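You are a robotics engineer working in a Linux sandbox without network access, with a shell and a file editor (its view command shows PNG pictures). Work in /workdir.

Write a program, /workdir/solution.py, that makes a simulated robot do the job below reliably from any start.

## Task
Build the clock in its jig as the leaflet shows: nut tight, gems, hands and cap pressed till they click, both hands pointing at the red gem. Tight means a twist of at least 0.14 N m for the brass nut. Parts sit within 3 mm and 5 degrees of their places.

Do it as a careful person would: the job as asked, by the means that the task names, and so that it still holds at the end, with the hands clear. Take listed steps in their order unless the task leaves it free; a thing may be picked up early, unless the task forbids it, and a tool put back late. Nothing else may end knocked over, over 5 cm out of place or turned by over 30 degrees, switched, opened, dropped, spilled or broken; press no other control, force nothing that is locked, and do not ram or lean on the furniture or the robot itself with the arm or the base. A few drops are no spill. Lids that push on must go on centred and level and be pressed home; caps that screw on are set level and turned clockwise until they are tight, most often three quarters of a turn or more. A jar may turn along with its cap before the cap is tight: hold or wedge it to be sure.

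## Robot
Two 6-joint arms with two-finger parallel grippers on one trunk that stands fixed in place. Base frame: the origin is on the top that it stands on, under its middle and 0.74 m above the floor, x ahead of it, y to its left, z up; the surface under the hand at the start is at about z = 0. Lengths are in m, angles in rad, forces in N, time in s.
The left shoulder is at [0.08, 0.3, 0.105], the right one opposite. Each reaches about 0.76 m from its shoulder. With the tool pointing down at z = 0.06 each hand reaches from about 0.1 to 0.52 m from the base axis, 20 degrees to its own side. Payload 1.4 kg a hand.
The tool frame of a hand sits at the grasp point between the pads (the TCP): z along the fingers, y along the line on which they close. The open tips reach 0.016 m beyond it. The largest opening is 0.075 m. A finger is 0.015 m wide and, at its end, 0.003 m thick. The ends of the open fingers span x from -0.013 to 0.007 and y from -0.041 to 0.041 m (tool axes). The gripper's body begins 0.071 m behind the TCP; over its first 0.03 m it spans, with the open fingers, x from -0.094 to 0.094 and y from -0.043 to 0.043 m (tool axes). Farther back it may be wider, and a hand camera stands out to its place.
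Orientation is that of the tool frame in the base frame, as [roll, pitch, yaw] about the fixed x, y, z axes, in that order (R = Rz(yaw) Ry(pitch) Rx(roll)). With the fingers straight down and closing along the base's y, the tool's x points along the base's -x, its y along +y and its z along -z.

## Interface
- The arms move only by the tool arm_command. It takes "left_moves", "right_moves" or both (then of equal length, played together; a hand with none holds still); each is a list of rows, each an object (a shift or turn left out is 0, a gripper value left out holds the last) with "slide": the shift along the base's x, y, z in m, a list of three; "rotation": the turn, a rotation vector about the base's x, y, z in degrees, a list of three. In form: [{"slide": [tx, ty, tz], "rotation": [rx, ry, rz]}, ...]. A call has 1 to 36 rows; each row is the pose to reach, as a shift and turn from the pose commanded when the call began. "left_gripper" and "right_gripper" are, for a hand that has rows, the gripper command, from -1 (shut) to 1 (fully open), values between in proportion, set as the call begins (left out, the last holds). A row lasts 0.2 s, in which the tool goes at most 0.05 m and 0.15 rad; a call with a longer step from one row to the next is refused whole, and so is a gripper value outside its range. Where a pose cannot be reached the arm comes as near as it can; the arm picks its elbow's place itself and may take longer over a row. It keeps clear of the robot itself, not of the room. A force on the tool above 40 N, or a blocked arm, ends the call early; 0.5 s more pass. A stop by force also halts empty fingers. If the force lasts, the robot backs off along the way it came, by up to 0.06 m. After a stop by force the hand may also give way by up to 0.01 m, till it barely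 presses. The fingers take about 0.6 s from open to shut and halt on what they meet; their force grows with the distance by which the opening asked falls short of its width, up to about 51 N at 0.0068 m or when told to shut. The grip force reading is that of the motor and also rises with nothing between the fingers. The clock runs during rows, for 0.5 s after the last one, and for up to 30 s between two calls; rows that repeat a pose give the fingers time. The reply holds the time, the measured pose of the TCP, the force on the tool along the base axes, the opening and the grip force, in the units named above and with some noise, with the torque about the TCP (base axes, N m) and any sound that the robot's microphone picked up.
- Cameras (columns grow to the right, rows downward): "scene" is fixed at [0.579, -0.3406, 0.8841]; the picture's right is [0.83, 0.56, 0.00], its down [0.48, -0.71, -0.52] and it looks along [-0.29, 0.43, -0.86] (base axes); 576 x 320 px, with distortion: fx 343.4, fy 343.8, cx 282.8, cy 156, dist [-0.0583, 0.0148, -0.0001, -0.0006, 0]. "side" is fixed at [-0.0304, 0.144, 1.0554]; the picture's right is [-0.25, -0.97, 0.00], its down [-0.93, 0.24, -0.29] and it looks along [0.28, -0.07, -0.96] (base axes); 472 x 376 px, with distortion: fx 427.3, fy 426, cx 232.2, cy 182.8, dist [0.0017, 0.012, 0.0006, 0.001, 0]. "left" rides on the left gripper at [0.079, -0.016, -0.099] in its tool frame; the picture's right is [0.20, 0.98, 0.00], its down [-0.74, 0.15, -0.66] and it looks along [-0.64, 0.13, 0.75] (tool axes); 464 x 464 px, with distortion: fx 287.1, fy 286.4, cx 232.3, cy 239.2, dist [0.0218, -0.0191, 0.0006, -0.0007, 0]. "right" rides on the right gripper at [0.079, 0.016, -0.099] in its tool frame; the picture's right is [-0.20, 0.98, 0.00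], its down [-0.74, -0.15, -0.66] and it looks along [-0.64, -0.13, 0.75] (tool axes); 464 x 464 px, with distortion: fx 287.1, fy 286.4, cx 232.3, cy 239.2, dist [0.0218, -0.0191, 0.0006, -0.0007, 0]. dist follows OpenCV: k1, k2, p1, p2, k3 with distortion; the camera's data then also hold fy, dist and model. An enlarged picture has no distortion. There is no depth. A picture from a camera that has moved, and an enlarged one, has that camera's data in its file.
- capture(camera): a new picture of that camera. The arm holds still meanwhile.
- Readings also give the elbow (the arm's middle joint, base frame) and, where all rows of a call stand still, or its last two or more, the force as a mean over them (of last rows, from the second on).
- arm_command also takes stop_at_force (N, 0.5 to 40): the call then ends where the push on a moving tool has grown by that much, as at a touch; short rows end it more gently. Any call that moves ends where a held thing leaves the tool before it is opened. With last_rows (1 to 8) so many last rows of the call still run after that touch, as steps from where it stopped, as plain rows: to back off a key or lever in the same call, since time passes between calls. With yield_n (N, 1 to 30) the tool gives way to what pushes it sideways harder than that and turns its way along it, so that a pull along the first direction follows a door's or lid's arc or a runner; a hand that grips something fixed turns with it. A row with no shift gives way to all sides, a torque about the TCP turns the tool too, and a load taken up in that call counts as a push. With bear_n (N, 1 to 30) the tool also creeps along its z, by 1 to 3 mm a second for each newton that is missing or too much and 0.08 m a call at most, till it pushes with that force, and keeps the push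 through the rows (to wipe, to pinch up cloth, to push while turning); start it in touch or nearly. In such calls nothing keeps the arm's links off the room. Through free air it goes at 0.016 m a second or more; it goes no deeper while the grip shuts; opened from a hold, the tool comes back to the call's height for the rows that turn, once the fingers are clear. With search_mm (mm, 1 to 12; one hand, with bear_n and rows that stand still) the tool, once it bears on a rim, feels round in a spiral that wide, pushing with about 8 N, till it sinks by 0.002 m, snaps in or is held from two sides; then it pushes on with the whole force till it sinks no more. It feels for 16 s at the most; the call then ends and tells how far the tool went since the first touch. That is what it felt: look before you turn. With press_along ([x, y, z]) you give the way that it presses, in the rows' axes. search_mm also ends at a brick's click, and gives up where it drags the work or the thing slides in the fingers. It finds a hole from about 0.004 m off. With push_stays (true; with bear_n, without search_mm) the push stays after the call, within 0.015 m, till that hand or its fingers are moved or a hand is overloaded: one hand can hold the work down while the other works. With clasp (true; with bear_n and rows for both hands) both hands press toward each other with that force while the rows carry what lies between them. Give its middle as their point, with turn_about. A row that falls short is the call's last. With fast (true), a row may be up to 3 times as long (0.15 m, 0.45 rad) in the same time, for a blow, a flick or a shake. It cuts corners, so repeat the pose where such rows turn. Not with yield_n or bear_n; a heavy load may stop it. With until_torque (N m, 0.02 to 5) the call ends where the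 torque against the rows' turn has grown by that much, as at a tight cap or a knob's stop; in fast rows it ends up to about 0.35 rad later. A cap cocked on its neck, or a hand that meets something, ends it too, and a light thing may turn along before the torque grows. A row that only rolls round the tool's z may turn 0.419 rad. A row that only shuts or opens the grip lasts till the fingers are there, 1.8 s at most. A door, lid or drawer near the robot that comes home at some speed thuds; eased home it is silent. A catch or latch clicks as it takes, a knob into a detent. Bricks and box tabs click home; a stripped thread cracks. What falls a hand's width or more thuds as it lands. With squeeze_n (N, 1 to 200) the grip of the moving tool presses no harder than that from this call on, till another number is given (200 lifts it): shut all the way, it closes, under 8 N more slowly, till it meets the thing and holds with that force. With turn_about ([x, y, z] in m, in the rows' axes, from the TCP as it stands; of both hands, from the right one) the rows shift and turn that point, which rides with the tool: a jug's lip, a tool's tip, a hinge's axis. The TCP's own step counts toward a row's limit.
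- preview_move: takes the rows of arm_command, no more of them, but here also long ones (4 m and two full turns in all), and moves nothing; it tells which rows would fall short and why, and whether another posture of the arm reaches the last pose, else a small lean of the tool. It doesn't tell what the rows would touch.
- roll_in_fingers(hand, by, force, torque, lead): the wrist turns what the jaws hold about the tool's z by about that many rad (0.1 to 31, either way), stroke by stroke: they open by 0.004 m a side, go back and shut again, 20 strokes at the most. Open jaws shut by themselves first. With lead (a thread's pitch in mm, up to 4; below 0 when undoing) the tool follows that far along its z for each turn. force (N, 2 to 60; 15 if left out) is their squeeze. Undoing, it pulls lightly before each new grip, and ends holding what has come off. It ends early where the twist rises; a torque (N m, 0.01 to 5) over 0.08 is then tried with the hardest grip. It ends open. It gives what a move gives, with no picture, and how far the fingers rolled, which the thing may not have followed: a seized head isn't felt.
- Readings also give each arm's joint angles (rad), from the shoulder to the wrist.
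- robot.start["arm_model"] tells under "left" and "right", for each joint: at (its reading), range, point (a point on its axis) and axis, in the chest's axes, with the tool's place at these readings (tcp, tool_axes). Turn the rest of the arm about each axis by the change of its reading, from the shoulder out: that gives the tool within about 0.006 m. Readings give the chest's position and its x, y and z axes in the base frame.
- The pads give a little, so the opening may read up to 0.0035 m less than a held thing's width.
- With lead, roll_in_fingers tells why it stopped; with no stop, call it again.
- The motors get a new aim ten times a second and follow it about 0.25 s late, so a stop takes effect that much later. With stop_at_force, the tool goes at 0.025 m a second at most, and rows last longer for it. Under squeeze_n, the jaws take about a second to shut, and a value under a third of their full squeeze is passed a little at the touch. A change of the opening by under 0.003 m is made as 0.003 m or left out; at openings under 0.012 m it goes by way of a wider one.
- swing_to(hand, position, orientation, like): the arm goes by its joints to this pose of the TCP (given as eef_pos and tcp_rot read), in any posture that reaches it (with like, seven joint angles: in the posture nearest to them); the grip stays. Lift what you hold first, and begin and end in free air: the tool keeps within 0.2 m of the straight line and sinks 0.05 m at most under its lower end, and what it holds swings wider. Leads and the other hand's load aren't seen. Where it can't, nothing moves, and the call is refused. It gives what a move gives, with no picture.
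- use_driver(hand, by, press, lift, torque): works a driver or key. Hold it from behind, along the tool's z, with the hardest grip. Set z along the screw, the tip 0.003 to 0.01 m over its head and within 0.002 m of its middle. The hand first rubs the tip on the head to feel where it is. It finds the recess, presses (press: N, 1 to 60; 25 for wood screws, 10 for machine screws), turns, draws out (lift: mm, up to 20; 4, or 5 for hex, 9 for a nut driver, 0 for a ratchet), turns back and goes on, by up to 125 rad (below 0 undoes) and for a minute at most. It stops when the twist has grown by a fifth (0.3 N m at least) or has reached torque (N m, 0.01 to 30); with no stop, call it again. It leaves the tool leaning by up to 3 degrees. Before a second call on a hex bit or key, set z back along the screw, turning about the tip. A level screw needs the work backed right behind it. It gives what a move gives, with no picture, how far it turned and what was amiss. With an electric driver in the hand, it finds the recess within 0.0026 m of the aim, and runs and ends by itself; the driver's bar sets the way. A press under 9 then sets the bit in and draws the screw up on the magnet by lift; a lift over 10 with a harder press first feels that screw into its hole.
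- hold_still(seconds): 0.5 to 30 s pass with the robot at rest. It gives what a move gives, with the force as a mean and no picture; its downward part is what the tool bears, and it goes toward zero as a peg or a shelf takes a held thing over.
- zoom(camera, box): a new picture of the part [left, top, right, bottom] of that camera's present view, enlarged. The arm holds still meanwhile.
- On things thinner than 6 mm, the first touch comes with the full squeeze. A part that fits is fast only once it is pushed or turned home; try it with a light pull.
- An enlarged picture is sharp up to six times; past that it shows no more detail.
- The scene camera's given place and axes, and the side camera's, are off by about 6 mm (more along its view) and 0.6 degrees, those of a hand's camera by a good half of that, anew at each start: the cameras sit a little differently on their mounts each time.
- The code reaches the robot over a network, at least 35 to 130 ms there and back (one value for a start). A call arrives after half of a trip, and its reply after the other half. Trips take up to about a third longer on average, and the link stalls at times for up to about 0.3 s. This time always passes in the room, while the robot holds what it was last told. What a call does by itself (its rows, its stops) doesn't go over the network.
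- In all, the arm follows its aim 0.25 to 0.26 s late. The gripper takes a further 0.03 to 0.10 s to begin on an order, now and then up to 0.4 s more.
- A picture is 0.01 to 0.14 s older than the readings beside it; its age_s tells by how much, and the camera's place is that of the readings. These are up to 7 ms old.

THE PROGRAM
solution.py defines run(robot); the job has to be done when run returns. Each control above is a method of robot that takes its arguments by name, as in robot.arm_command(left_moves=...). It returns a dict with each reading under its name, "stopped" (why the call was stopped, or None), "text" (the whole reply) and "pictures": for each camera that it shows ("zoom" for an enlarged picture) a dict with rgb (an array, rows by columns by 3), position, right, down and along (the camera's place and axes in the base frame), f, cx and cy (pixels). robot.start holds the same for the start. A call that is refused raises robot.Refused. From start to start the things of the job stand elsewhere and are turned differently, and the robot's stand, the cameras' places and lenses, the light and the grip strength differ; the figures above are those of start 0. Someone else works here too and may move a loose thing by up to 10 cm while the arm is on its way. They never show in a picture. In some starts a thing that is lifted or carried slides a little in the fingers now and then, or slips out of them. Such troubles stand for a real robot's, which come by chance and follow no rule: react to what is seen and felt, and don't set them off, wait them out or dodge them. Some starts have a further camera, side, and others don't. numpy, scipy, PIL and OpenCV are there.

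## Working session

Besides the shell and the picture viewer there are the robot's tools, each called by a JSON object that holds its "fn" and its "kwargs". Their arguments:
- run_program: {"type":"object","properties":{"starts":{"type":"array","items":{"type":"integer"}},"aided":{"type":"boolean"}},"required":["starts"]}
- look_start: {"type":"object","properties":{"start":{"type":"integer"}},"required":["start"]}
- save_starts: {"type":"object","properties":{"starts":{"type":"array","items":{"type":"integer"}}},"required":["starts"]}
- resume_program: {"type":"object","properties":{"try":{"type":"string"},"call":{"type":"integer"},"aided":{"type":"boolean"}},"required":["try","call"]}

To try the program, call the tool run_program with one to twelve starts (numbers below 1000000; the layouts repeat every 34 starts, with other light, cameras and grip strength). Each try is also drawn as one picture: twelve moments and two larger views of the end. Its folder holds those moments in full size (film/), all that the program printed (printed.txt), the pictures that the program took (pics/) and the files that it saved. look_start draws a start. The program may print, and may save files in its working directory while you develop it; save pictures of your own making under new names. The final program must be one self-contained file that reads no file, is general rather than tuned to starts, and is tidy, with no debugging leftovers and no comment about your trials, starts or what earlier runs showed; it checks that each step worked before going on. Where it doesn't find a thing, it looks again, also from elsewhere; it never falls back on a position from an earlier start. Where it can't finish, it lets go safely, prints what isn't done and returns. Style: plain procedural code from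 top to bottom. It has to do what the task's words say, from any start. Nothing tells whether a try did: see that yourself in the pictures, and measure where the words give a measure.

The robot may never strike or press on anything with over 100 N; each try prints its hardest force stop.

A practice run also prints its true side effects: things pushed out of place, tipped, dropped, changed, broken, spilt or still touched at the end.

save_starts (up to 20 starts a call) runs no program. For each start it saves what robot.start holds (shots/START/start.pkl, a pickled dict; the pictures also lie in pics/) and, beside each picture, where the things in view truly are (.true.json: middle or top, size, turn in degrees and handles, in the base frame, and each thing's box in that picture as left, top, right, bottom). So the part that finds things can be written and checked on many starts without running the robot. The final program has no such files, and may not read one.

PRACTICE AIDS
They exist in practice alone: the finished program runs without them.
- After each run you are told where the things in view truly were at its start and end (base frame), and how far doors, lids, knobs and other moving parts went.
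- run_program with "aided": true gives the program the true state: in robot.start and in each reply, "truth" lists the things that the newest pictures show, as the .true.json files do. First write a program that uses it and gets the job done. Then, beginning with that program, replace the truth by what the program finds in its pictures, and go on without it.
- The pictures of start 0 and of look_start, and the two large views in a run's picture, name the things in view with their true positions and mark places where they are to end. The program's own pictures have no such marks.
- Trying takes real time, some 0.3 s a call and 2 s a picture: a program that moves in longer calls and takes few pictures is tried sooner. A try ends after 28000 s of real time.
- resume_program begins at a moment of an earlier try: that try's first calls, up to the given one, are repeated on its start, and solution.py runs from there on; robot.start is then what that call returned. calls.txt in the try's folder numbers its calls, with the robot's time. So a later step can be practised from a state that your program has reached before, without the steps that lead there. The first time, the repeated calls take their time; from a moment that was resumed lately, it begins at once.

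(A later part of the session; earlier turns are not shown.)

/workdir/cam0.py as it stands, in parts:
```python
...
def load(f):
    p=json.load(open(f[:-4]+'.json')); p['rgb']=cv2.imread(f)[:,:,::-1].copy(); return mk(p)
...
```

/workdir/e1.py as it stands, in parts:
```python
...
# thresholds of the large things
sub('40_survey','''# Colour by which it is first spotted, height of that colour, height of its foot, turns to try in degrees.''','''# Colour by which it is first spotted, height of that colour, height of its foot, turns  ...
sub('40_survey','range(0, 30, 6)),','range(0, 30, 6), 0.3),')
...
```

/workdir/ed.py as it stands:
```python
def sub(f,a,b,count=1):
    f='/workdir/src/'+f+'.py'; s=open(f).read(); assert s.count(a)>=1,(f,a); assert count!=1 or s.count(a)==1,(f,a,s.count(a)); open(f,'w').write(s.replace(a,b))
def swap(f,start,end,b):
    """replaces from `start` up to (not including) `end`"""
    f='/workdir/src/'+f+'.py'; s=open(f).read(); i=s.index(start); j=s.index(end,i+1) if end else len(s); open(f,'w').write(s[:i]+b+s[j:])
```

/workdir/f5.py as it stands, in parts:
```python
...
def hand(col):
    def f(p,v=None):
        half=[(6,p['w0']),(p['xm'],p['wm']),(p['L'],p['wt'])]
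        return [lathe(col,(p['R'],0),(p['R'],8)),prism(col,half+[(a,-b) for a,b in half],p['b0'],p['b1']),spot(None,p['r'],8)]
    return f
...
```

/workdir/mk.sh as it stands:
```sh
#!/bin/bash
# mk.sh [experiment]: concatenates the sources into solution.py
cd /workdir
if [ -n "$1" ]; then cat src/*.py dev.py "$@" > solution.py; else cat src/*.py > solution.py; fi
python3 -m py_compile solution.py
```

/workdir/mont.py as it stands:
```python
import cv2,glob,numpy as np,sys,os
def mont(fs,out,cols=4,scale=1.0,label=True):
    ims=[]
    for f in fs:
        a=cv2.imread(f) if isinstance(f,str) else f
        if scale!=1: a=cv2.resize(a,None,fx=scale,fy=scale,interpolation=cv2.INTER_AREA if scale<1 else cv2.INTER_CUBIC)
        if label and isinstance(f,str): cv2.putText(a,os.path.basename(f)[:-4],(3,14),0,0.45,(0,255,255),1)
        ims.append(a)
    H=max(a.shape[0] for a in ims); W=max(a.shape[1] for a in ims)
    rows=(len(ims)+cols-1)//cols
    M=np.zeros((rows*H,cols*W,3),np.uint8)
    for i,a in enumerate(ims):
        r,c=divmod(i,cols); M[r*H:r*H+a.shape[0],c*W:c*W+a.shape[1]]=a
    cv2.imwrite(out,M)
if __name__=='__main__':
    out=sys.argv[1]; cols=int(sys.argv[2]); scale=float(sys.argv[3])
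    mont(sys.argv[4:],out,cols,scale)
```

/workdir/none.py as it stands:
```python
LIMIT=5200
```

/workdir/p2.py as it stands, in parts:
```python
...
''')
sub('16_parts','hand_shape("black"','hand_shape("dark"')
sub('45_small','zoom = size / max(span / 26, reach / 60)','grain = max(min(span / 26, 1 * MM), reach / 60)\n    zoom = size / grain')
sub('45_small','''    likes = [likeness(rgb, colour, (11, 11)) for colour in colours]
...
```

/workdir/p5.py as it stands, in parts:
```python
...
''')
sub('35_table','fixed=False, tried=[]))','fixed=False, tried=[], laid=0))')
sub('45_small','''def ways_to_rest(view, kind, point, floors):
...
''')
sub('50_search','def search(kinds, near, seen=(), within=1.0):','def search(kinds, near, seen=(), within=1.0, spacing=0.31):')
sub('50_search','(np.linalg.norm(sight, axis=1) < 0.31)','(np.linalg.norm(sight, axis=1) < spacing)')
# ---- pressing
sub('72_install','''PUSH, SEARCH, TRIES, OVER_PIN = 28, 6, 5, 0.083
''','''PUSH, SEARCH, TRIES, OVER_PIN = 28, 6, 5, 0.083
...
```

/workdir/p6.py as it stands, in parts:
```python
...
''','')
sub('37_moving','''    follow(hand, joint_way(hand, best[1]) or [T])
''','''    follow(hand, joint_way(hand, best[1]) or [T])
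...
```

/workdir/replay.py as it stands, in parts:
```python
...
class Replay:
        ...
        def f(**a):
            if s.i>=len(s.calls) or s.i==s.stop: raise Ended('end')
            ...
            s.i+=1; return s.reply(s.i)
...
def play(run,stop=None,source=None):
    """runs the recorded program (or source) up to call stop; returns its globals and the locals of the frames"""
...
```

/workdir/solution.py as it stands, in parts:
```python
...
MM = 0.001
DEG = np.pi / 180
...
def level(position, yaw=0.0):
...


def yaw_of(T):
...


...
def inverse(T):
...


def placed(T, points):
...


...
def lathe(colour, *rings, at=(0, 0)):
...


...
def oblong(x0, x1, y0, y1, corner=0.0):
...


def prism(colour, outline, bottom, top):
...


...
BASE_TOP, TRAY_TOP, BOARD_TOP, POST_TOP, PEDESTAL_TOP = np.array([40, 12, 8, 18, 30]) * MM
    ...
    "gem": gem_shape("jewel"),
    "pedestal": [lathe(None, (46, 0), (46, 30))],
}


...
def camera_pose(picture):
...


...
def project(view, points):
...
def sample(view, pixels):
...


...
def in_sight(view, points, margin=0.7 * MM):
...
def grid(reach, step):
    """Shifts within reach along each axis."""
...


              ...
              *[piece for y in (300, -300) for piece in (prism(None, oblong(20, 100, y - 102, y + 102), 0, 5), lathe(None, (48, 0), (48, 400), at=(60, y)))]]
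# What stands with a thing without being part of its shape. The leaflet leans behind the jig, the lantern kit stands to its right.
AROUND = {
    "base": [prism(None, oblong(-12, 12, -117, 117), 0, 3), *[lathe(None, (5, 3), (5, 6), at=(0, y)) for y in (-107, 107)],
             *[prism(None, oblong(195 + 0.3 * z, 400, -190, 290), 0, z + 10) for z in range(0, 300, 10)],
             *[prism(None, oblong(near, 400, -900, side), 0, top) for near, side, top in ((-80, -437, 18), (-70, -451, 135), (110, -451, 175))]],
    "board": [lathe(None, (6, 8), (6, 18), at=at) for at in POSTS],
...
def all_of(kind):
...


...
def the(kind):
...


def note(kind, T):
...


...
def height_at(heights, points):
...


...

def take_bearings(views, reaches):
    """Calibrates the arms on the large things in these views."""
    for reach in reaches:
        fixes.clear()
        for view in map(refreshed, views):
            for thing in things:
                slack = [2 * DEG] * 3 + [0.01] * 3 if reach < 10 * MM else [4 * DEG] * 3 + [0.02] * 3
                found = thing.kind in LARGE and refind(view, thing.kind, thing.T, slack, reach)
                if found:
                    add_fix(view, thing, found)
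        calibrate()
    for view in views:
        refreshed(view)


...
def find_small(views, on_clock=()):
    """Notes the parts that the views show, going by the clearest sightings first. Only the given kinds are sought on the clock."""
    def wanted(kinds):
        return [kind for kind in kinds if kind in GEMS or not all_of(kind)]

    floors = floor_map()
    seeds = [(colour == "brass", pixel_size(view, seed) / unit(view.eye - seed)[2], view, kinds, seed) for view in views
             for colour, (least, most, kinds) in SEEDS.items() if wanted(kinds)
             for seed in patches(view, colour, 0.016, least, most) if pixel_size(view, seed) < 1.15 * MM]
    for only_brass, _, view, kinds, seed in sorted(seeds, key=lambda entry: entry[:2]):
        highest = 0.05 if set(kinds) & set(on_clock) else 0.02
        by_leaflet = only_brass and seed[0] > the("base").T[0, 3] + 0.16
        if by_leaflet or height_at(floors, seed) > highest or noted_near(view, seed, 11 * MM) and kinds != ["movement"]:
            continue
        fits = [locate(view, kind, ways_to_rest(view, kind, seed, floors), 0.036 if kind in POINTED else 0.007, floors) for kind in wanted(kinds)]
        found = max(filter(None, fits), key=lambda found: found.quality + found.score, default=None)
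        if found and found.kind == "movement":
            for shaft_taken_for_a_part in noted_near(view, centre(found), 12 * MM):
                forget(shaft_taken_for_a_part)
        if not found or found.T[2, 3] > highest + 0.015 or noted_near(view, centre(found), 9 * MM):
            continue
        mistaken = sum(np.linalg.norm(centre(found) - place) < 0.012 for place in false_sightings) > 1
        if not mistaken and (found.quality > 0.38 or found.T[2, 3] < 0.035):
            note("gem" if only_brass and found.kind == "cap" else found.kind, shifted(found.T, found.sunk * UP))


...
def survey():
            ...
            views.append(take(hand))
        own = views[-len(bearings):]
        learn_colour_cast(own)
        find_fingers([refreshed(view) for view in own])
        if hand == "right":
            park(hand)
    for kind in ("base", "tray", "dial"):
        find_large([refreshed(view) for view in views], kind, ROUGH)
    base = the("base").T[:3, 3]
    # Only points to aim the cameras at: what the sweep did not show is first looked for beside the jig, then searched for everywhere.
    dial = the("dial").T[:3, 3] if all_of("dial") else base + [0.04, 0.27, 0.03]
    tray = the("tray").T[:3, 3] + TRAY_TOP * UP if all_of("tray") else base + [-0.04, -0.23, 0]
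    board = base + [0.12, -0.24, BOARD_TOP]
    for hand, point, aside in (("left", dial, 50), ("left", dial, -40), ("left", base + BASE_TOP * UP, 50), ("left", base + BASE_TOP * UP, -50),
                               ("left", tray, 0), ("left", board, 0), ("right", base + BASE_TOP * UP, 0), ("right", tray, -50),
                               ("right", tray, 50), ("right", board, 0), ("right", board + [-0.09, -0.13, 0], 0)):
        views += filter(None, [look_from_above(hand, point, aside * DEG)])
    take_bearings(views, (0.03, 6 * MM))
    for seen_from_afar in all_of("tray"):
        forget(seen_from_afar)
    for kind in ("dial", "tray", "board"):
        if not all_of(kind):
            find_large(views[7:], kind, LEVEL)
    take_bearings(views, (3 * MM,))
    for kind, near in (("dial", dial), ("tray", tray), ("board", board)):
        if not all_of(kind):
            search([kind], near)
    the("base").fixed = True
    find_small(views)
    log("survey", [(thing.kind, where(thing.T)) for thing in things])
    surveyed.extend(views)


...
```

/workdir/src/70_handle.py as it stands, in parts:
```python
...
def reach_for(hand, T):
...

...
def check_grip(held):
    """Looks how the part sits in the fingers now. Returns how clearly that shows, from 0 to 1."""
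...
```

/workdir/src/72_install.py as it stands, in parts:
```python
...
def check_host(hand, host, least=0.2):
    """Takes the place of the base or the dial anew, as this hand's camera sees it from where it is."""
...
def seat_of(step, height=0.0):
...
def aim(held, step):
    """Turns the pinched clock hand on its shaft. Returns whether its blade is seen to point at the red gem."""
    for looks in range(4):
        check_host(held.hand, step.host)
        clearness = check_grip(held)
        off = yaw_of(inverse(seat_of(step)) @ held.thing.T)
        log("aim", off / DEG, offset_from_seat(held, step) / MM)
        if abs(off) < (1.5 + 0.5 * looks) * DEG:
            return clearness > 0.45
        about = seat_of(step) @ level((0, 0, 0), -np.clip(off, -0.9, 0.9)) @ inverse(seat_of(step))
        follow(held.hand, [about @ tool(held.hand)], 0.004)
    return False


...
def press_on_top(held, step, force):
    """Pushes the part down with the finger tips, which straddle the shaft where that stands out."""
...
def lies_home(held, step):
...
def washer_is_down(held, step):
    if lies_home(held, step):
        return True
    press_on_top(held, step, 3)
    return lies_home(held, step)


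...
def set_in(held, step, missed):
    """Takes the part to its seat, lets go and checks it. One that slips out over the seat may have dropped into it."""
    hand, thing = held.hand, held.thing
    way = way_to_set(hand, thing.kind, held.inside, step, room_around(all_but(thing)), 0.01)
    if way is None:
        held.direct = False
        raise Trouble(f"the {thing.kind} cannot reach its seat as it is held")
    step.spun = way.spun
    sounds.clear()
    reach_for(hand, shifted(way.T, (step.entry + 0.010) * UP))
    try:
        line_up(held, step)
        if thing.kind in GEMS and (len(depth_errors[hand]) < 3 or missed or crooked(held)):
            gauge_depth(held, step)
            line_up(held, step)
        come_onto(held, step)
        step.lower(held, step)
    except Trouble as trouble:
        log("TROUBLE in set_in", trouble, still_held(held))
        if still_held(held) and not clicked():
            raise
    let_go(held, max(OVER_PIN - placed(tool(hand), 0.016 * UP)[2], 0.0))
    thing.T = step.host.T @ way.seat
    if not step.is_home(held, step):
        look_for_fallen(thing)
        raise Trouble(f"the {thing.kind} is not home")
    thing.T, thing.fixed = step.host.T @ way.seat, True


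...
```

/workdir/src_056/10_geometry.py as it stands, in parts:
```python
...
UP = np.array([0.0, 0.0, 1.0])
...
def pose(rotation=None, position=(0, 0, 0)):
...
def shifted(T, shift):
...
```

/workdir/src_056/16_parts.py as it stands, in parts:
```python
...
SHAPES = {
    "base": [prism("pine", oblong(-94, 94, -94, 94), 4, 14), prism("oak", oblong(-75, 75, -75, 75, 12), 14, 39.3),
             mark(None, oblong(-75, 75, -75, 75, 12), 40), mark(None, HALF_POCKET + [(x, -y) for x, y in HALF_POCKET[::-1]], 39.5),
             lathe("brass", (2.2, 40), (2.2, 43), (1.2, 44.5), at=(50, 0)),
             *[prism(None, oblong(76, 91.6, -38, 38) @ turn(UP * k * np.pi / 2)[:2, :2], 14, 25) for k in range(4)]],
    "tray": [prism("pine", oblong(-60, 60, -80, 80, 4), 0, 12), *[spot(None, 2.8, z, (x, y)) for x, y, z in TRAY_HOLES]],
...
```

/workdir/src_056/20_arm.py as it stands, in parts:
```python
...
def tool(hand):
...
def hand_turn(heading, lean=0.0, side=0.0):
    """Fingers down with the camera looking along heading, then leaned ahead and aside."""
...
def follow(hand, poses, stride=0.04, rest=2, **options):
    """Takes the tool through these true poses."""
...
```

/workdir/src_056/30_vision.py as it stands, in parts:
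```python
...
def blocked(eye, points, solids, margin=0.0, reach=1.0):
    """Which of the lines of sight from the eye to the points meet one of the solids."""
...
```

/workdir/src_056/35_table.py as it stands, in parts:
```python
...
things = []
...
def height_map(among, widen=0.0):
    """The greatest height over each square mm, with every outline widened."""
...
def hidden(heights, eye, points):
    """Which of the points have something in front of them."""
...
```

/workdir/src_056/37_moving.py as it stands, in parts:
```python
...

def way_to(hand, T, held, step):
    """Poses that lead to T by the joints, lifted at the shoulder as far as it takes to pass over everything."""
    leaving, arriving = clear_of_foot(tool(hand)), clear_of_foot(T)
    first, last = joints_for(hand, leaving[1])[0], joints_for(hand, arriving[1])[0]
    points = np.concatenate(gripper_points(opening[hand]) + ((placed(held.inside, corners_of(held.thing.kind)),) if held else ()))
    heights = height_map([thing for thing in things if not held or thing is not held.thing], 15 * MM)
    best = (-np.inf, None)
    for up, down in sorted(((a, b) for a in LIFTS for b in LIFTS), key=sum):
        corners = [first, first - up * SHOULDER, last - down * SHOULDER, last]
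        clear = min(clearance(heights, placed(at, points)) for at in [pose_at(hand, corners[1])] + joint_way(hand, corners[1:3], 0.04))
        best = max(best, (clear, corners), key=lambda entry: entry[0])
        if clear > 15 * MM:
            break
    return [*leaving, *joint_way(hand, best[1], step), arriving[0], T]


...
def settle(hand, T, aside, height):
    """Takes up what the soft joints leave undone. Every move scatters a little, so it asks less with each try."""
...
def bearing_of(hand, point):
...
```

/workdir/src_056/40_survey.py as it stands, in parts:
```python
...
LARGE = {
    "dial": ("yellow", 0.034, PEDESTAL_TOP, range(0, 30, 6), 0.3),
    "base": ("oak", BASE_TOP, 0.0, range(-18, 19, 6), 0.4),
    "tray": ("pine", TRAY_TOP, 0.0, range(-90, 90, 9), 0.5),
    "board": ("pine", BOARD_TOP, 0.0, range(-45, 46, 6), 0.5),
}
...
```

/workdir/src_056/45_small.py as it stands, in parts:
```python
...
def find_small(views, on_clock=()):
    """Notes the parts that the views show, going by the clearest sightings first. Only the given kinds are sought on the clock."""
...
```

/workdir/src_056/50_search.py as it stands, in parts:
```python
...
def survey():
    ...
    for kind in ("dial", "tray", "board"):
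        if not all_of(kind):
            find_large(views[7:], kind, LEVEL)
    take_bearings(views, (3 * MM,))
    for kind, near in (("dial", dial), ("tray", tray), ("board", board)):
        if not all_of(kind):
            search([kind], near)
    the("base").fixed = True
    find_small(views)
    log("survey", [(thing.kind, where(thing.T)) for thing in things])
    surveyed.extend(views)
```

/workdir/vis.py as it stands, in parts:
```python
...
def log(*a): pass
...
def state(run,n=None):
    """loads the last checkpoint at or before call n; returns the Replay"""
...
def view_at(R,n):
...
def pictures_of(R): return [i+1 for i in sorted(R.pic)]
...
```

View /workdir/v/a.png

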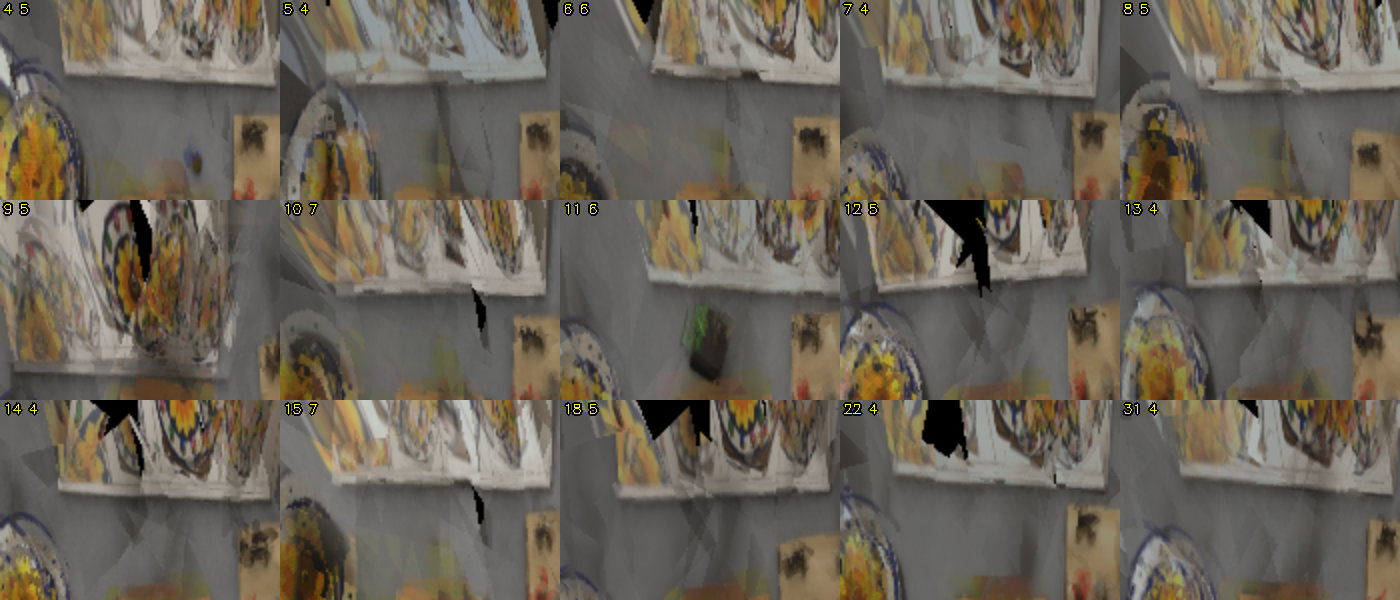

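```bash
cd /workdir && cp -r src src_057 && cat replay.py && cat src/75_dial.py | sed -n 1,176p
```

```text
# offline replay of a recorded try: from replay import *; R=Replay('009_start0'); G=R.load(); G['run'](R)
import pickle,glob,os,sys,cv2,numpy as np,re
np.set_printoptions(precision=2,suppress=True,linewidth=170)
class Ended(BaseException): pass
class Replay:
    class Refused(Exception): pass
    def __init__(s,run,stop=None):
        s.dir='/workdir/runs/'+run; f=open(s.dir+'/rec.pkl','rb'); s.start=pickle.load(f); s.calls=[]; s.stop=stop
        try:
            while 1: s.calls.append(pickle.load(f))
        except EOFError: pass
        pics=sorted((p for p in glob.glob(s.dir+'/pics/*.png') if not os.path.basename(p).startswith('000')),key=lambda p:int(os.path.basename(p).split('_')[0]))
        idx=[i for i,c in enumerate(s.calls) if isinstance(c[2],dict) and c[2]['pictures']]
        s.pic=dict(zip(idx[::-1],pics[::-1])); s.i=0
    def reply(s,n):
        r=s.calls[n-1][2]
        if isinstance(r,str): raise s.Refused(r)
        return {**r,'pictures':{k:{**p,'rgb':cv2.imread(s.pic[n-1])[:,:,::-1].copy()} for k,p in r['pictures'].items()}}
    def __getattr__(s,name):
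        def f(**a):
            if s.i>=len(s.calls) or s.i==s.stop: raise Ended('end')
            if s.calls[s.i][0]!=name: raise Ended(f'call {s.i+1}: {name} for {s.calls[s.i][0]}')
            s.i+=1; return s.reply(s.i)
        return f
def play(run,stop=None,source=None):
    """runs the recorded program (or source) up to call stop; returns its globals and the locals of the frames"""
    R=Replay(run,stop); os.makedirs('/tmp/rp',exist_ok=True); os.chdir('/tmp/rp'); G={'__name__':'sol'}
    src=source or R.dir+'/solution.py'; exec(compile(open(src).read(),src,'exec'),G); L={}
    try: G['run'](R)
    except Ended as e:
        print('ended:',e); tb=e.__traceback__
        while tb: L[tb.tb_frame.f_code.co_name]=dict(tb.tb_frame.f_locals); tb=tb.tb_next
    os.chdir('/workdir'); return R,G,L


# ---------------------------------------------------------------- the dial: pinched at its rim by the left hand, watched by the right

RIM_GAP, RIM_BITE, RIM_CLEAR = 0.022, 0.011, -0.014


def rim_grasp(angle, slant, pitch, bite=RIM_BITE):
    """A pose of the tool in the dial's frame: at this angle round the rim, slanted from the radius and pitched down, camera up."""
    R = turn(UP * (angle + slant + np.pi)) @ turn([0, pitch, 0]) @ np.array([[0.0, 0, 1], [-1, 0, 0], [0, -1, 0]])
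    return pose(R, turn(UP * angle) @ [DIAL_RADIUS - bite, 0, 2 * MM] - 0.014 * R[:, 2])


def ways_to_pinch(D, slant, angles, pitches, gap, heights, lift):
    """For the dial at D: the costs, angles and pitches of the grasps that can be reached, left, and lifted."""
    ways = []
    for angle in np.array(angles) * DEG:
        for pitch in np.array(pitches) * DEG:
            poses = [D @ rim_grasp(angle, slant, pitch, bite) for bite in (RIM_BITE, RIM_CLEAR)]
            room = min(joints_for("left", shifted(T, height * UP))[1] for T in poses for height in (0, lift))
            if room > 0.04 and all(clearance(heights, placed(T, gripper_points(gap)[1])) > 2 * MM for T in poses):
                ways.append((4 * max(0.22 - room, 0) + pitch, angle, pitch))
    return ways


def plan_dial(dial, seat):
    """How to pinch the dial where it lies and at its seat, so that little is left to turn."""
    heights, plans = height_map([thing for thing in things if thing is not dial], 4 * MM), []
    for slant in np.arange(-20, 71, 10) * DEG:
        picks = ways_to_pinch(dial.T, slant, range(0, 360, 5), (16, 20, 24), RIM_GAP, heights, 0.06)
        sets = ways_to_pinch(shifted(seat, 4 * MM * UP), slant, range(60, 300, 5), (6, 8, 10, 13), 0.012, heights, 0.06)
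        plans += [(pick[0] + 2 * put[0] + 0.15 * abs(slant) + 0.3 * abs(wrap(pick[1] - put[1])) + 0.3 * abs(np.sin(2 * put[1])), slant, pick[1:], put[1:])
                  for pick in picks for put in sets]
    if not plans:
        raise Trouble("the dial lies where it cannot be gripped")
    return min(plans)[1:]


def watch(kind, T, reach, turns=(-6, -3, 0, 3, 6)):
    """Where the right camera shows the base or the dial, which is about at T."""
    view, slack = close_up("right", T[:3, 3], 0.135), [4 * DEG] * 3 + [0.01] * 3
    starts = [T @ level((0, 0, 0), a * DEG) for a in turns]
    ranked = match(view, SHAPES[kind], starts, grid([reach, reach, 0], reach / 4) @ view.T[:3, :3].T, reach / 4)
    found = max((fit([view], SHAPES[kind], start, slack, 4 * MM) for start in (T, ranked[0][1], ranked[1][1])), key=lambda found: found.quality)
    righted = twelve_o_clock(view, found.T) if kind == "dial" else None
    if righted is not None:
        found = fit([view], SHAPES[kind], righted, slack, 2 * MM)
    log("watch", kind, found.quality, found.T, dm(difference(found.T, T)), righted is not None)
    if found.quality < 0.25:
        raise Trouble(f"the {kind} is not where it should be")
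    return found.T


def post_watcher(seat):
    """Sets the right camera to watch the seat."""
    T = viewpoint("right", seat[:3, 3], room_around(things + [Record(kind="dial", T=shifted(seat, 0.1 * UP))]), 0.33)
    if T is None:
        raise Trouble("there is no place from which to watch the jig")
    park("left")
    travel("right", T)


def pinch_dial(seat):
    """Takes the dial up. Returns how it is held, with the grasps in which it was taken and is to be laid on the seat."""
    set_gap("left", RIM_GAP)
    for _ in range(3):
        dial = the("dial")
        slant, (angle, pitch), (last_angle, last_pitch) = plan_dial(dial, seat)
        log("dial plan", slant / DEG, angle / DEG, pitch / DEG, last_angle / DEG, last_pitch / DEG)
        before = rim_grasp(angle, slant, pitch, RIM_CLEAR)
        travel("left", shifted(dial.T @ before, 0.05 * UP))
        try:
            check_host("left", dial, 0.28)
        except Trouble:
            look_for(dial, 1.0)
            post_watcher(seat)
            continue
        follow("left", [dial.T @ before], 0.012)
        settle("left", dial.T @ before, 1.5 * MM, 2 * MM)
        check_host("left", dial)
        settle("left", dial.T @ rim_grasp(angle, slant, pitch), 1.2 * MM, 1.5 * MM)
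        set_gap("left", 0.0, 12)
        follow("left", [shifted(dial.T @ rim_grasp(angle, slant, pitch), 0.07 * UP)], 0.008)
        set_gap("left", 0.0)
        log("dial gap", gap_of("left") / MM)
        if gap_of("left") > 0.7 * MM:
            note("pedestal", flat_at(dial.T, 0))
            return Record(hand="left", thing=dial, inside=inverse(rim_grasp(angle, slant, 0)),
                          first=(dial.T, angle, slant, pitch), last=(seat, last_angle, slant, last_pitch))
        set_gap("left", RIM_GAP)
    raise Trouble("the dial could not be gripped")


def dial_over(held, place, height):
    """The pose of the tool that holds the dial's middle this high over the place."""
    R = (place[0] @ rim_grasp(*place[1:]))[:3, :3]
    return pose(R, place[0][:3, 3] + height * UP - R @ held.inside[:3, 3])


def release_dial(held, place):
    """Lets the dial down on its far edge, opens, follows its near edge down and draws away."""
    follow("left", [dial_over(held, place, 0.010)], 0.004)
    held.thing.T = level(place[0][:3, 3], yaw_of(tool("left") @ held.inside))
    set_gap("left", 0.010)
    under, clear = (shifted(place[0] @ rim_grasp(*place[1:], bite), 4 * MM * UP) for bite in (RIM_BITE, RIM_CLEAR))
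    follow("left", [under], 0.005)
    follow("left", [clear, shifted(clear, 0.06 * UP)], 0.008)


def lay_dial(seat, correction):
    """Lowers the dial over the movement's thread, turned as it comes. Where that fails it goes back to where it lay."""
    held = pinch_dial(seat)
    try:
        travel("left", dial_over(held, held.last, 0.055), held)
        for height in (0.045, 0.042, 0.028, 0.018):
            held.thing.T = correction @ watch("dial", inverse(correction) @ tool("left") @ held.inside, 0.012)
            held.inside = inverse(tool("left")) @ held.thing.T
            log("dial off", placed(inverse(seat), held.thing.T[:3, 3]) / MM, tilt_of(held.thing.T) / DEG)
            settle("left", dial_over(held, held.last, height), 0.8 * MM, 2 * MM)
    except Trouble:
        follow("left", [dial_over(held, held.last, 0.06)], 0.008)
        travel("left", dial_over(held, held.first, 0.07), held)
        settle("left", dial_over(held, held.first, 0.035), 2 * MM, 2 * MM)
        release_dial(held, held.first)
        raise
    release_dial(held, held.last)


def turn_dial(seat, correction):
    """Strokes the dial's rim with the shut fingers till the peg drops into its hole."""
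    dial, ended = the("dial"), None

    def at_rim(angle, radius, height=-4 * MM):
        return seat @ level((0, 0, 0), angle) @ pose(hand_turn(-np.pi / 2), [radius, 0, height + 0.016])

    set_gap("left", 0.0)
    for _ in range(12):
        dial.T = correction @ watch("dial", inverse(correction) @ flat_at(dial.T, seat[2, 3] + 2 * MM), 0.008, range(-15, 15, 3))
        lies = inverse(seat) @ dial.T
        log("dial lies", lies)
        if np.linalg.norm(lies[:3, 3]) > 9 * MM:
            raise Trouble("the dial is not on the movement's thread")
        if abs(yaw_of(lies)) < 3.5 * DEG and tilt_of(lies) + lies[2, 3] / PEG_RADIUS < 3.3 * DEG:
            rise("left", 0.04)
            dial.T, dial.fixed = seat.copy(), True
            return
        sweep = -np.sign(yaw_of(lies)) * min(1.1 * abs(yaw_of(lies)) + 6 * DEG, 56 * DEG)
        arc = np.pi / 2 + sweep * np.linspace(-0.5, 0.5, 4 + int(abs(sweep) / (4 * DEG)))
        if ended is None:
            travel("left", at_rim(arc[0], 0.112, 0.03))
        else:
            follow("left", [at_rim(a, 0.112) for a in np.linspace(ended, arc[0], 4)])
        settle("left", at_rim(arc[0], 0.110), 2 * MM, 1.5 * MM)
        follow("left", [at_rim(a, 0.104) for a in [arc[0]] * 5 + list(arc)], bear_n=3, press_along=[0, -1, 0])
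        log("stroked", inverse(seat) @ tool("left"), reading["left_contact_force"])
        ended = arc[-1]
        follow("left", [at_rim(ended, 0.112)], 0.006)
        dial.T = dial.T @ level((0, 0, 0), np.sign(sweep) * min(0.9 * abs(sweep), abs(yaw_of(lies))))
    raise Trouble("the dial does not drop onto its peg")


def fit_dial():
    seat = the("base").T @ level(BASE_TOP * UP)
    post_watcher(seat)
    correction = the("base").T @ inverse(watch("base", the("base").T, 0.012))
    for _ in range(3):
        try:
            if np.linalg.norm((the("dial").T - seat)[:3, 3]) > 9 * MM:
                lay_dial(seat, correction)
                checkpoint("dial on")
            return turn_dial(seat, correction)
        except Trouble as trouble:
            print(f"dial: {trouble}")
            log("TROUBLE", "dial", trouble)
            rise("left", 0.03)
    raise Trouble("the dial could not be set in")
```

```bash
cd /workdir && cat > z24.py <<'E'
from vis import *
st=pickle.load(open('shots/9/start.pkl','rb')); p=st['pictures']['scene']; T=camera_pose(p)
def ray(u,v): return T[:3,:3]@[(u-p['cx'])/p['f'],(v-p['cy'])/p['f'],1]
a=ray(137,250); A=T[:3,3]+a*(0.003-T[2,3])/a[2]; b=ray(17,107); B=T[:3,3]+b*(A[1]-T[1,3])/b[1]; print(A,B,(B-A)[0]/(B-A)[2])
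E
python3 z24.py; cat > e.py <<'E'
from ed import *
sub('16_parts','''    "pedestal": [lathe(None, (46, 0), (46, 30))],
''','''    "pedestal": [lathe(None, (46, 0), (46, 30))],
    "leaflet": [prism(None, oblong(0.4 * z - 12, 200, -235, 235), 0, z + 10) for z in range(0, 280, 10)],
''')
sub('35_table','''             *[prism(None, oblong(195 + 0.3 * z, 400, -190, 290), 0, z + 10) for z in range(0, 300, 10)],
''','')
sub('35_table',"The leaflet leans behind the jig, the lantern kit stands to its right.","The lantern kit stands to the right of the jig.")
sub('40_survey','''def take_bearings(''','''def find_leaflet(views):
    """Notes where the leaflet leans behind the jig, by the line along which its pale margin meets the table."""
    spots = placed(the("base").T, [0.2, 0.03, 0] + grid([0.12, 0.34, 0], 2 * MM))
    steps, sightings = 0.0, 2.0
    for view in map(refreshed, views):
        seen = in_sight(view, spots, 6 * MM).reshape(-1, 121)
        tone = np.log(sample(view, project(view, spots).reshape(-1, 121, 2)).min(-1) + 0.05)
        steps = steps + seen * np.clip(np.roll(tone, -2, 1) - np.roll(tone, 2, 1), -0.3, 0.3)
        sightings = sightings + seen
    steps, lines = steps / sightings * (np.abs(np.arange(121) - 60) < 50), []
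    for yaw in np.arange(-12, 12.1, 0.5) * DEG:
        end = np.round([-100 * np.sin(yaw), 100 * np.cos(yaw)]).astype(int)
        along = cv2.filter2D(steps, -1, cv2.line(np.zeros((201, 201)), 100 - end, 100 + end, 1.0), borderType=cv2.BORDER_CONSTANT)
        lines.append((along.max(), yaw, spots[along.argmax()]))
    clearness, yaw, foot = max(lines, key=lambda line: line[0])
    log("leaflet", clearness, yaw / DEG, placed(inverse(the("base").T), foot) / MM)
    (all_of("leaflet") or [note("leaflet", None)])[0].T = level(foot, yaw_of(the("base").T) + yaw)


def take_bearings(''')
sub('50_search','''    base = the("base").T[:3, 3]
''','''    find_leaflet(views)
    base = the("base").T[:3, 3]
''')
sub('50_search','''    take_bearings(views, (3 * MM,))
''','''    take_bearings(views, (3 * MM,))
    find_leaflet(views)
''')
sub('45_small','''seed[0] > the("base").T[0, 3] + 0.16''','''seed[0] > the("leaflet").T[0, 3] - 0.05 and height_at(floors, seed) != POST_TOP''')
E
PYTHONPATH=. python3 e.py; ./mk.sh none.py; cat > z25.py <<'E'
import sys
from replay import *
for run in sys.argv[1:]:
    n=min(int(f.split('_')[-1][:-4]) for f in glob.glob('runs/'+run+'/state_*.pkl'))
    R,G,L=play(run,n,'/workdir/solution.py'); G['LOG'].flush()
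    print(run,[l.strip() for l in open('/tmp/rp/log.txt') if '] leaflet' in l or 'CRASH' in l or 'STOP' in l],len(G['things']),len(pickle.load(open(f'runs/{run}/state_{n}.pkl','rb'))['things']))
E
time python3 z25.py 057_start77
```

```text
[0.44 0.43 0.  ] [0.59 0.43 0.26] 0.5588669070297614
ended: end
057_start77 ['[18 7s] leaflet 22.86 3.0 [122.0, 84.0, 0.0]', '[43 20s] leaflet 26.25 2.5 [118.0, 90.0, 0.0]'] 24 29
real	0m43.937s
user	0m41.349s
sys	0m2.580s
```

```bash
cd /workdir && cat > e.py <<'E'
from ed import *
sub('16_parts','oblong(0.4 * z - 12, 200, -235, 235)','oblong(0.5 * z - 10, 200, -230, 230)')
sub('45_small','''seed[0] > the("leaflet").T[0, 3] - 0.05 and height_at(floors, seed) != POST_TOP''','''seed[0] > the("base").T[0, 3] + 0.16''')
sub('72_install','''    if lies_home(held, step):
        return True
    press_on_top(held, step, 3)
    return lies_home(held, step)
''','''    """One that has jammed aslant on the thread is levelled and pushed down by the upright fingers of the left hand."""
    above = seat_of(step, 0.06)[:3, 3]
    for heading, force in ((0, 3), (75, 6)):
        if lies_home(held, step):
            return True
        held.hand = "left"
        reach_for("left", pose(hand_turn(bearing_of("left", above) + heading * DEG), above))
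        check_host("left", step.host)
        press_on_top(held, step, force)
    return lies_home(held, step)
''')
sub('72_install','''    reach_for(hand, shifted(way.T, (step.entry + 0.010) * UP))
    try:
''','''    reach_for(hand, shifted(way.T, (step.entry + 0.010 + sag(held)) * UP))
    if sag(held):
        check_grip(held)
        settle(hand, shifted(way.T, (step.entry + 0.010) * UP), 4 * MM, 4 * MM)
    try:
''')
sub('37_moving','''def way_to(hand''','''def sag(held):
    """How far what is held may slide down in the fingers on its way."""
    return 0.02 if held and held.thing.kind == "movement" else 0.0


def way_to(hand''')
sub('37_moving','if clear > 15 * MM:','if clear > 15 * MM + sag(held):')
sub('72_install','''    """Turns the pinched clock hand on its shaft. Returns whether its blade is seen to point at the red gem."""
    for looks in range(4):''','''    """Turns the pinched clock hand on its shaft. Returns whether its blade is seen to point at the red gem.

    A small error is only halved, since it may be that of this look.
    """
    for _ in range(4):''')
sub('72_install','''        if abs(off) < (1.5 + 0.5 * looks) * DEG:
            return clearness > 0.45
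        about = seat_of(step) @ level((0, 0, 0), -np.clip(off, -0.9, 0.9)) @ inverse(seat_of(step))
        follow(held.hand, [about @ tool(held.hand)], 0.004)
''','''        small = abs(off) < 6 * DEG
        if abs(off) > 1.5 * DEG:
            about = seat_of(step) @ level((0, 0, 0), -off / 2 if small else -np.clip(off, -0.9, 0.9)) @ inverse(seat_of(step))
            follow(held.hand, [about @ tool(held.hand)], 0.004)
        if small:
            return clearness > 0.45
''')
E
PYTHONPATH=. python3 e.py; ./mk.sh none.py; (python3 z25.py 056_start174 056_start176 056_start180 056_start182 057_start154 | grep -v ended > /tmp/o1 &) ; sed 's#/tmp/rp#/tmp/rq#' replay.py > replay2.py; sed 's#/tmp/rp#/tmp/rq#; s/from replay /from replay2 /' z25.py > z26.py; python3 z26.py 056_start175 056_start177 057_start181 057_start167 056_start179 | grep -v ended; sleep 15; cat /tmp/o1; cat cov.py | head -30
```

```text
# offline planner coverage: cov.py [layouts]  (true places, ideal arm)
from vis import *
import itertools
NAMES={'clock movement':'movement','brass nut':'nut','centre cap':'cap'}
import vis; vis.is_allowed=lambda hand,T: np.linalg.norm(from_foot(T))>.16
def chain(thing):
    out=[]
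    for i in range(6):
        p=plan(thing,step_for(thing.kind if thing.kind!='gem' else 'red gem'))
        if p is None: return out+['NONE'],9
        if p.direct: return out+['%s%.1f'%(p.hand[0],p.total)],p.total
        w=way_to_lay(p.hand,thing.kind,p.inside,free_spots(thing),room_around(all_but(thing)),.02); T=w.T@p.inside; thing.laid+=1
        if thing.kind=='gem': thing.kind='red gem'
        rest=min(SMALL[thing.kind],key=lambda a:abs(a*DEG-tilt_of(T)))
        out.append('%s%s%.1f>%d%s'%(p.hand[0],'R'*p.rough,p.cost,round(tilt_of(T)/DEG),'T' if placed(T,waist(thing.kind))[2]<.0125 and thing.kind in TUMBLING else ''))
        if rest==0: T=by_waist(thing.kind,turn_onto(T[:3,2],UP)@T[:3,:3],placed(T,waist(thing.kind)))
        thing.T=T
    return out+['LOOP'],9
runs={int(d.split('start')[1])%34:d[5:] for d in sorted(glob.glob('runs/03[1-9]_*')) if glob.glob(d+'/state_*.pkl')}
for s in map(int,sys.argv[1:]) if sys.argv[1:] else sorted(runs):
    t0=time.time(); first=min(int(f.split('_')[-1][:-4]) for f in glob.glob(f'runs/{runs[s]}/state_*.pkl')); R=state(runs[s],first)
    for h in HANDS: read_pose[h]=shifted(forward(np.array([(90 if h=='left' else -90)*DEG,.15,1.45,1.35,0,0])),ARM_BASE[h]); trim[h]=0
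    for t in things: t.laid=0
    for t in truth_list(s):
        k=NAMES.get(t['name'],t['name'])
        if k in SMALL and (not all_of(k) or k in GEMS and min(np.linalg.norm(centre(x)[:2]-t['centre'][:2]) for x in things if x.kind in GEMS)>.03):
            Rm=turn(UP*t['yaw']*DEG)@turn([0,t.get('tilt',0)*DEG,0]); p=np.array(t['centre']); fl=max(t['foot_top_z'][0],0)
            note(k,by_waist(k,Rm,np.r_[p[:2],waist_height(k,Rm,fl,p)]))
    res=[]
    for item in JOB:Traceback (most recent call last):
  File "/workdir/z26.py", line 6, in <module>
    print(run,[l.strip() for l in open('/tmp/rq/log.txt') if '] leaflet' in l or 'CRASH' in l or 'STOP' in l],len(G['things']),len(pickle.load(open(f'runs/{run}/state_{n}.pkl','rb'))['things']))
                                  ~~~~^^^^^^^^^^^^^^^^^^^
FileNotFoundError: [Errno 2] No such file or directory: '/tmp/rq/log.txt'
```

```bash
cd /workdir && pkill -f z25.py; sed 's#/tmp/rp#/tmp/rq#g' replay.py > replay2.py; export OMP_NUM_THREADS=1 OPENBLAS_NUM_THREADS=1; python3 z25.py 056_start174 056_start176 056_start180 056_start182 057_start154 > /tmp/o1 & python3 z26.py 056_start175 056_start177 057_start181 057_start167 056_start179 | grep -v ended; wait; grep -v ended /tmp/o1; tail -22 cov.py
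```

```text
056_start175 ['[18 5s] leaflet 15.34 1.5 [218.0, -6.0, 0.0]', '[42 19s] leaflet 21.8 0.5 [218.0, -2.0, 0.0]'] 24 23
056_start177 ['[18 6s] leaflet 15.9 -3.5 [212.0, 38.0, 0.0]', '[43 20s] leaflet 34.41 -3.0 [210.0, 32.0, 0.0]'] 23 22
057_start181 ['[18 6s] leaflet 20.54 -2.0 [210.0, -74.0, 0.0]', '[43 20s] leaflet 35.9 -2.0 [208.0, -90.0, 0.0]'] 24 26
057_start167 ['[18 6s] leaflet 10.41 -2.0 [128.0, 106.0, 0.0]', '[43 19s] leaflet 36.89 0.0 [214.0, 8.0, 0.0]'] 23 22
056_start179 ['[18 6s] leaflet 22.37 3.0 [122.0, 86.0, 0.0]', '[43 20s] leaflet 26.6 2.5 [118.0, 102.0, 0.0]'] 24 28
056_start174 ['[18 6s] leaflet 17.01 -0.5 [220.0, -2.0, 0.0]', '[43 21s] leaflet 36.53 -0.5 [220.0, -8.0, 0.0]'] 24 23
056_start176 ['[18 6s] leaflet 12.79 2.5 [122.0, -110.0, 0.0]', '[42 19s] leaflet 22.54 -0.5 [224.0, -70.0, 0.0]'] 4 24
056_start180 ['[18 6s] leaflet 16.04 0.5 [210.0, -6.0, 0.0]', '[42 19s] leaflet 24.1 0.5 [206.0, 2.0, 0.0]'] 23 22
056_start182 ['[18 6s] leaflet 10.96 3.0 [122.0, -122.0, 0.0]', '[43 16s] leaflet 27.06 1.0 [218.0, 42.0, 0.0]'] 4 22
057_start154 ['[18 6s] leaflet 12.44 -2.0 [206.0, -4.0, 0.0]', '[43 18s] leaflet 33.09 0.0 [204.0, -16.0, 0.0]'] 24 23
        if rest==0: T=by_waist(thing.kind,turn_onto(T[:3,2],UP)@T[:3,:3],placed(T,waist(thing.kind)))
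        thing.T=T
    return out+['LOOP'],9
runs={int(d.split('start')[1])%34:d[5:] for d in sorted(glob.glob('runs/03[1-9]_*')) if glob.glob(d+'/state_*.pkl')}
for s in map(int,sys.argv[1:]) if sys.argv[1:] else sorted(runs):
    t0=time.time(); first=min(int(f.split('_')[-1][:-4]) for f in glob.glob(f'runs/{runs[s]}/state_*.pkl')); R=state(runs[s],first)
    for h in HANDS: read_pose[h]=shifted(forward(np.array([(90 if h=='left' else -90)*DEG,.15,1.45,1.35,0,0])),ARM_BASE[h]); trim[h]=0
    for t in things: t.laid=0
    for t in truth_list(s):
        k=NAMES.get(t['name'],t['name'])
        if k in SMALL and (not all_of(k) or k in GEMS and min(np.linalg.norm(centre(x)[:2]-t['centre'][:2]) for x in things if x.kind in GEMS)>.03):
            Rm=turn(UP*t['yaw']*DEG)@turn([0,t.get('tilt',0)*DEG,0]); p=np.array(t['centre']); fl=max(t['foot_top_z'][0],0)
            note(k,by_waist(k,Rm,np.r_[p[:2],waist_height(k,Rm,fl,p)]))
    res=[]
    for item in JOB:
        if item=='dial': the('dial').T=the('base').T@level(BASE_TOP*UP); continue
        c=loose(item) or (item in GEMS and loose('gem'))
        if not c: res.append(item[:5]+':missing'); continue
        t=c[0]; w=where(t.T); steps,total=chain(t)
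        if len(steps)>1 or total>1.5: res.append('%s@%s:%s'%(item[:5],','.join(str(int(v)) for v in map(float,[x.strip('()yt') for x in w.split()[:2]+w.split()[-1:]])),' '.join(steps)))
        t.T=step_for(item).host.T@step_for(item).seats[0]; t.kind=item; t.fixed=True
    print(s,'%ds'%(time.time()-t0),' | '.join(res),flush=True)
```

```bash
cd /workdir && cp src_057/35_table.py src/ && cat > e.py <<'E'
from ed import *
sub('50_search','''    find_leaflet(views)
    base = the("base").T[:3, 3]
''','''    base = the("base").T[:3, 3]
''')
sub('50_search','''    take_bearings(views, (3 * MM,))
    find_leaflet(views)
''','''    take_bearings(views, (3 * MM,))
''')
sub('50_search','''    find_small(views)
    log("survey"''','''    find_leaflet(views)
    find_small(views)
    log("survey"''')
sub('40_survey','''    """Notes where the leaflet leans behind the jig, by the line along which its pale margin meets the table."""''','''    """Notes how near to the jig the leaflet leans, by the line along which its pale margin meets the table."""''')
sub('40_survey','''    steps, sightings = 0.0, 2.0
    for view in map(refreshed, views):
        seen = in_sight(view, spots, 6 * MM).reshape(-1, 121)
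''','''    heights, steps, sightings = height_map(things, 8 * MM), 0.0, 2.0
    for view in views:
        seen = (in_sight(view, spots, 6 * MM) & ~hidden(heights, view.eye, spots)).reshape(-1, 121)
''')
sub('40_survey','''    (all_of("leaflet") or [note("leaflet", None)])[0].T = level(foot, yaw_of(the("base").T) + yaw)''','''    note("leaflet", level(foot, yaw_of(the("base").T) + yaw))''')
E
PYTHONPATH=. python3 e.py; grep -n "height_map\|AROUND" src/*.py
```

```text
src/35_table.py:10:AROUND = {
src/35_table.py:51:def height_map(among, widen=0.0):
src/35_table.py:54:        placed(thing.T, piece.points) for thing in among for piece in SHAPES[thing.kind] + AROUND.get(thing.kind, []) if piece.planes is not None]
src/37_moving.py:33:    return Record(fine=height_map(among, 1.5 * MM), wide=height_map(among, margin))
src/37_moving.py:71:    heights = height_map([thing for thing in things if not held or thing is not held.thing], 15 * MM)
src/40_survey.py:91:    taken = height_map(things)
src/40_survey.py:108:    heights, steps, sightings = height_map(things, 8 * MM), 0.0, 2.0
src/45_small.py:30:    return height_map([thing for thing in things if thing.kind not in SMALL])
src/60_plan.py:102:        spots = spots[height_at(height_map(all_but(thing), margin), spots) < spots[:, 2] + MM]
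src/60_plan.py:104:        crowded = height_at(height_map(all_but(thing), 0.024), spots) > spots[:, 2] + MM
src/75_dial.py:28:    heights, plans = height_map([thing for thing in things if thing is not dial], 4 * MM), []
```

```bash
cd /workdir && cat > e.py <<'E'
from ed import *
sub('40_survey','''    heights, steps, sightings = height_map(things, 8 * MM), 0.0, 2.0
    for view in views:
        seen = (in_sight(view, spots, 6 * MM) & ~hidden(heights, view.eye, spots)).reshape(-1, 121)
''','''    steps, sightings = 0.0, 2.0
    for view in views:
        behind = [blocked(placed(inverse(thing.T), view.eye), placed(inverse(thing.T), spots), SHAPES[thing.kind][:2], 5 * MM) for thing in things]
        seen = (in_sight(view, spots, 6 * MM) & ~np.any(behind, axis=0)).reshape(-1, 121)
''')
E
PYTHONPATH=. python3 e.py; cat > z27.py <<'E'
from vis import *
import vis
vis.log=lambda *a: print(*[np.round(x,1) if not isinstance(x,str) else x for x in a],end=' ') if a[0]=='leaflet' else None
for d in sorted(glob.glob('runs/05[67]_start*')):
    run=d[5:]; n=min(int(f.split('_')[-1][:-4]) for f in glob.glob(d+'/state_*.pkl')); R=state(run,n); print(run,end=' ')
    views=[view_at(R,k) for k in pictures_of(R) if k<=n]; old=len(things)
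    things[:]=[t for t in things if t.kind in LARGE]; t0=time.time(); find_leaflet(views); print('%.1fs'%(time.time()-t0),end=' ')
    if run[-3:] in('t77','179','181'):
        find_small(views); print(old,len(things),sorted(t.kind[:5] for t in things),end='')
        pickle.dump(things,open('/tmp/things_%s.pkl'%run,'wb'))
    print()
E
python3 z27.py
```

```text
056_start174 leaflet 36.5 -0.5 [220.  -8.   0.] 1.8s 
056_start175 leaflet 21.7 0.5 [218.  -2.   0.] 1.6s 
056_start176 leaflet 25.6 -1.0 [222. -72.   0.] 1.6s 
056_start177 leaflet 34.4 -3.0 [210.  32.   0.] 1.5s 
056_start178 leaflet 28.3 1.0 [210. -52.   0.] 1.5s 
056_start179 leaflet 25.1 2.5 [118. 104.   0.] 1.5s 28 24 ['base', 'blue ', 'blue ', 'blue ', 'board', 'cap', 'dial', 'green', 'green', 'green', 'green', 'hour ', 'leafl', 'minut', 'movem', 'nut', 'pink ', 'pink ', 'pink ', 'pink ', 'red g', 'rubbe', 'steel', 'tray']
056_start180 leaflet 24.1 0.5 [206.   2.   0.] 1.6s 
056_start181 leaflet 34.3 -2.0 [208. -78.   0.] 1.6s 26 24 ['base', 'blue ', 'blue ', 'blue ', 'board', 'cap', 'dial', 'green', 'green', 'green', 'green', 'hour ', 'leafl', 'minut', 'movem', 'nut', 'pink ', 'pink ', 'pink ', 'pink ', 'red g', 'rubbe', 'steel', 'tray']
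056_start182 leaflet 27.6 1.0 [218.  42.   0.] 2.0s 
056_start183 leaflet 33.2 2.5 [214.  -4.   0.] 1.5s 
056_start184 leaflet 32.1 -1.0 [204.  -2.   0.] 1.6s 
056_start185 leaflet 29.3 -0.5 [216.  -4.   0.] 1.6s 
057_start154 leaflet 33.1 0.0 [204. -16.   0.] 1.4s 
057_start158 leaflet 32.0 -2.0 [216.   0.   0.] 1.4s 
057_start167 leaflet 36.9 0.0 [214.   8.   0.] 1.6s 
057_start178 leaflet 27.5 1.0 [210. -70.   0.] 1.5s 
057_start181 leaflet 35.9 -2.0 [208. -90.   0.] 1.6s 26 24 ['base', 'blue ', 'blue ', 'blue ', 'board', 'cap', 'dial', 'green', 'green', 'green', 'green', 'hour ', 'leafl', 'minut', 'movem', 'nut', 'pink ', 'pink ', 'pink ', 'pink ', 'red g', 'rubbe', 'steel', 'tray']
057_start183 leaflet 30.0 3.0 [216.  -8.   0.] 1.6s 
057_start184 leaflet 32.5 -1.0 [202. -10.   0.] 1.6s 
057_start77 leaflet 24.2 1.0 [120. 102.   0.] 1.6s 29 24 ['base', 'blue ', 'blue ', 'blue ', 'board', 'cap', 'dial', 'green', 'green', 'green', 'green', 'hour ', 'leafl', 'minut', 'movem', 'nut', 'pink ', 'pink ', 'pink ', 'pink ', 'red g', 'rubbe', 'steel', 'tray']
```

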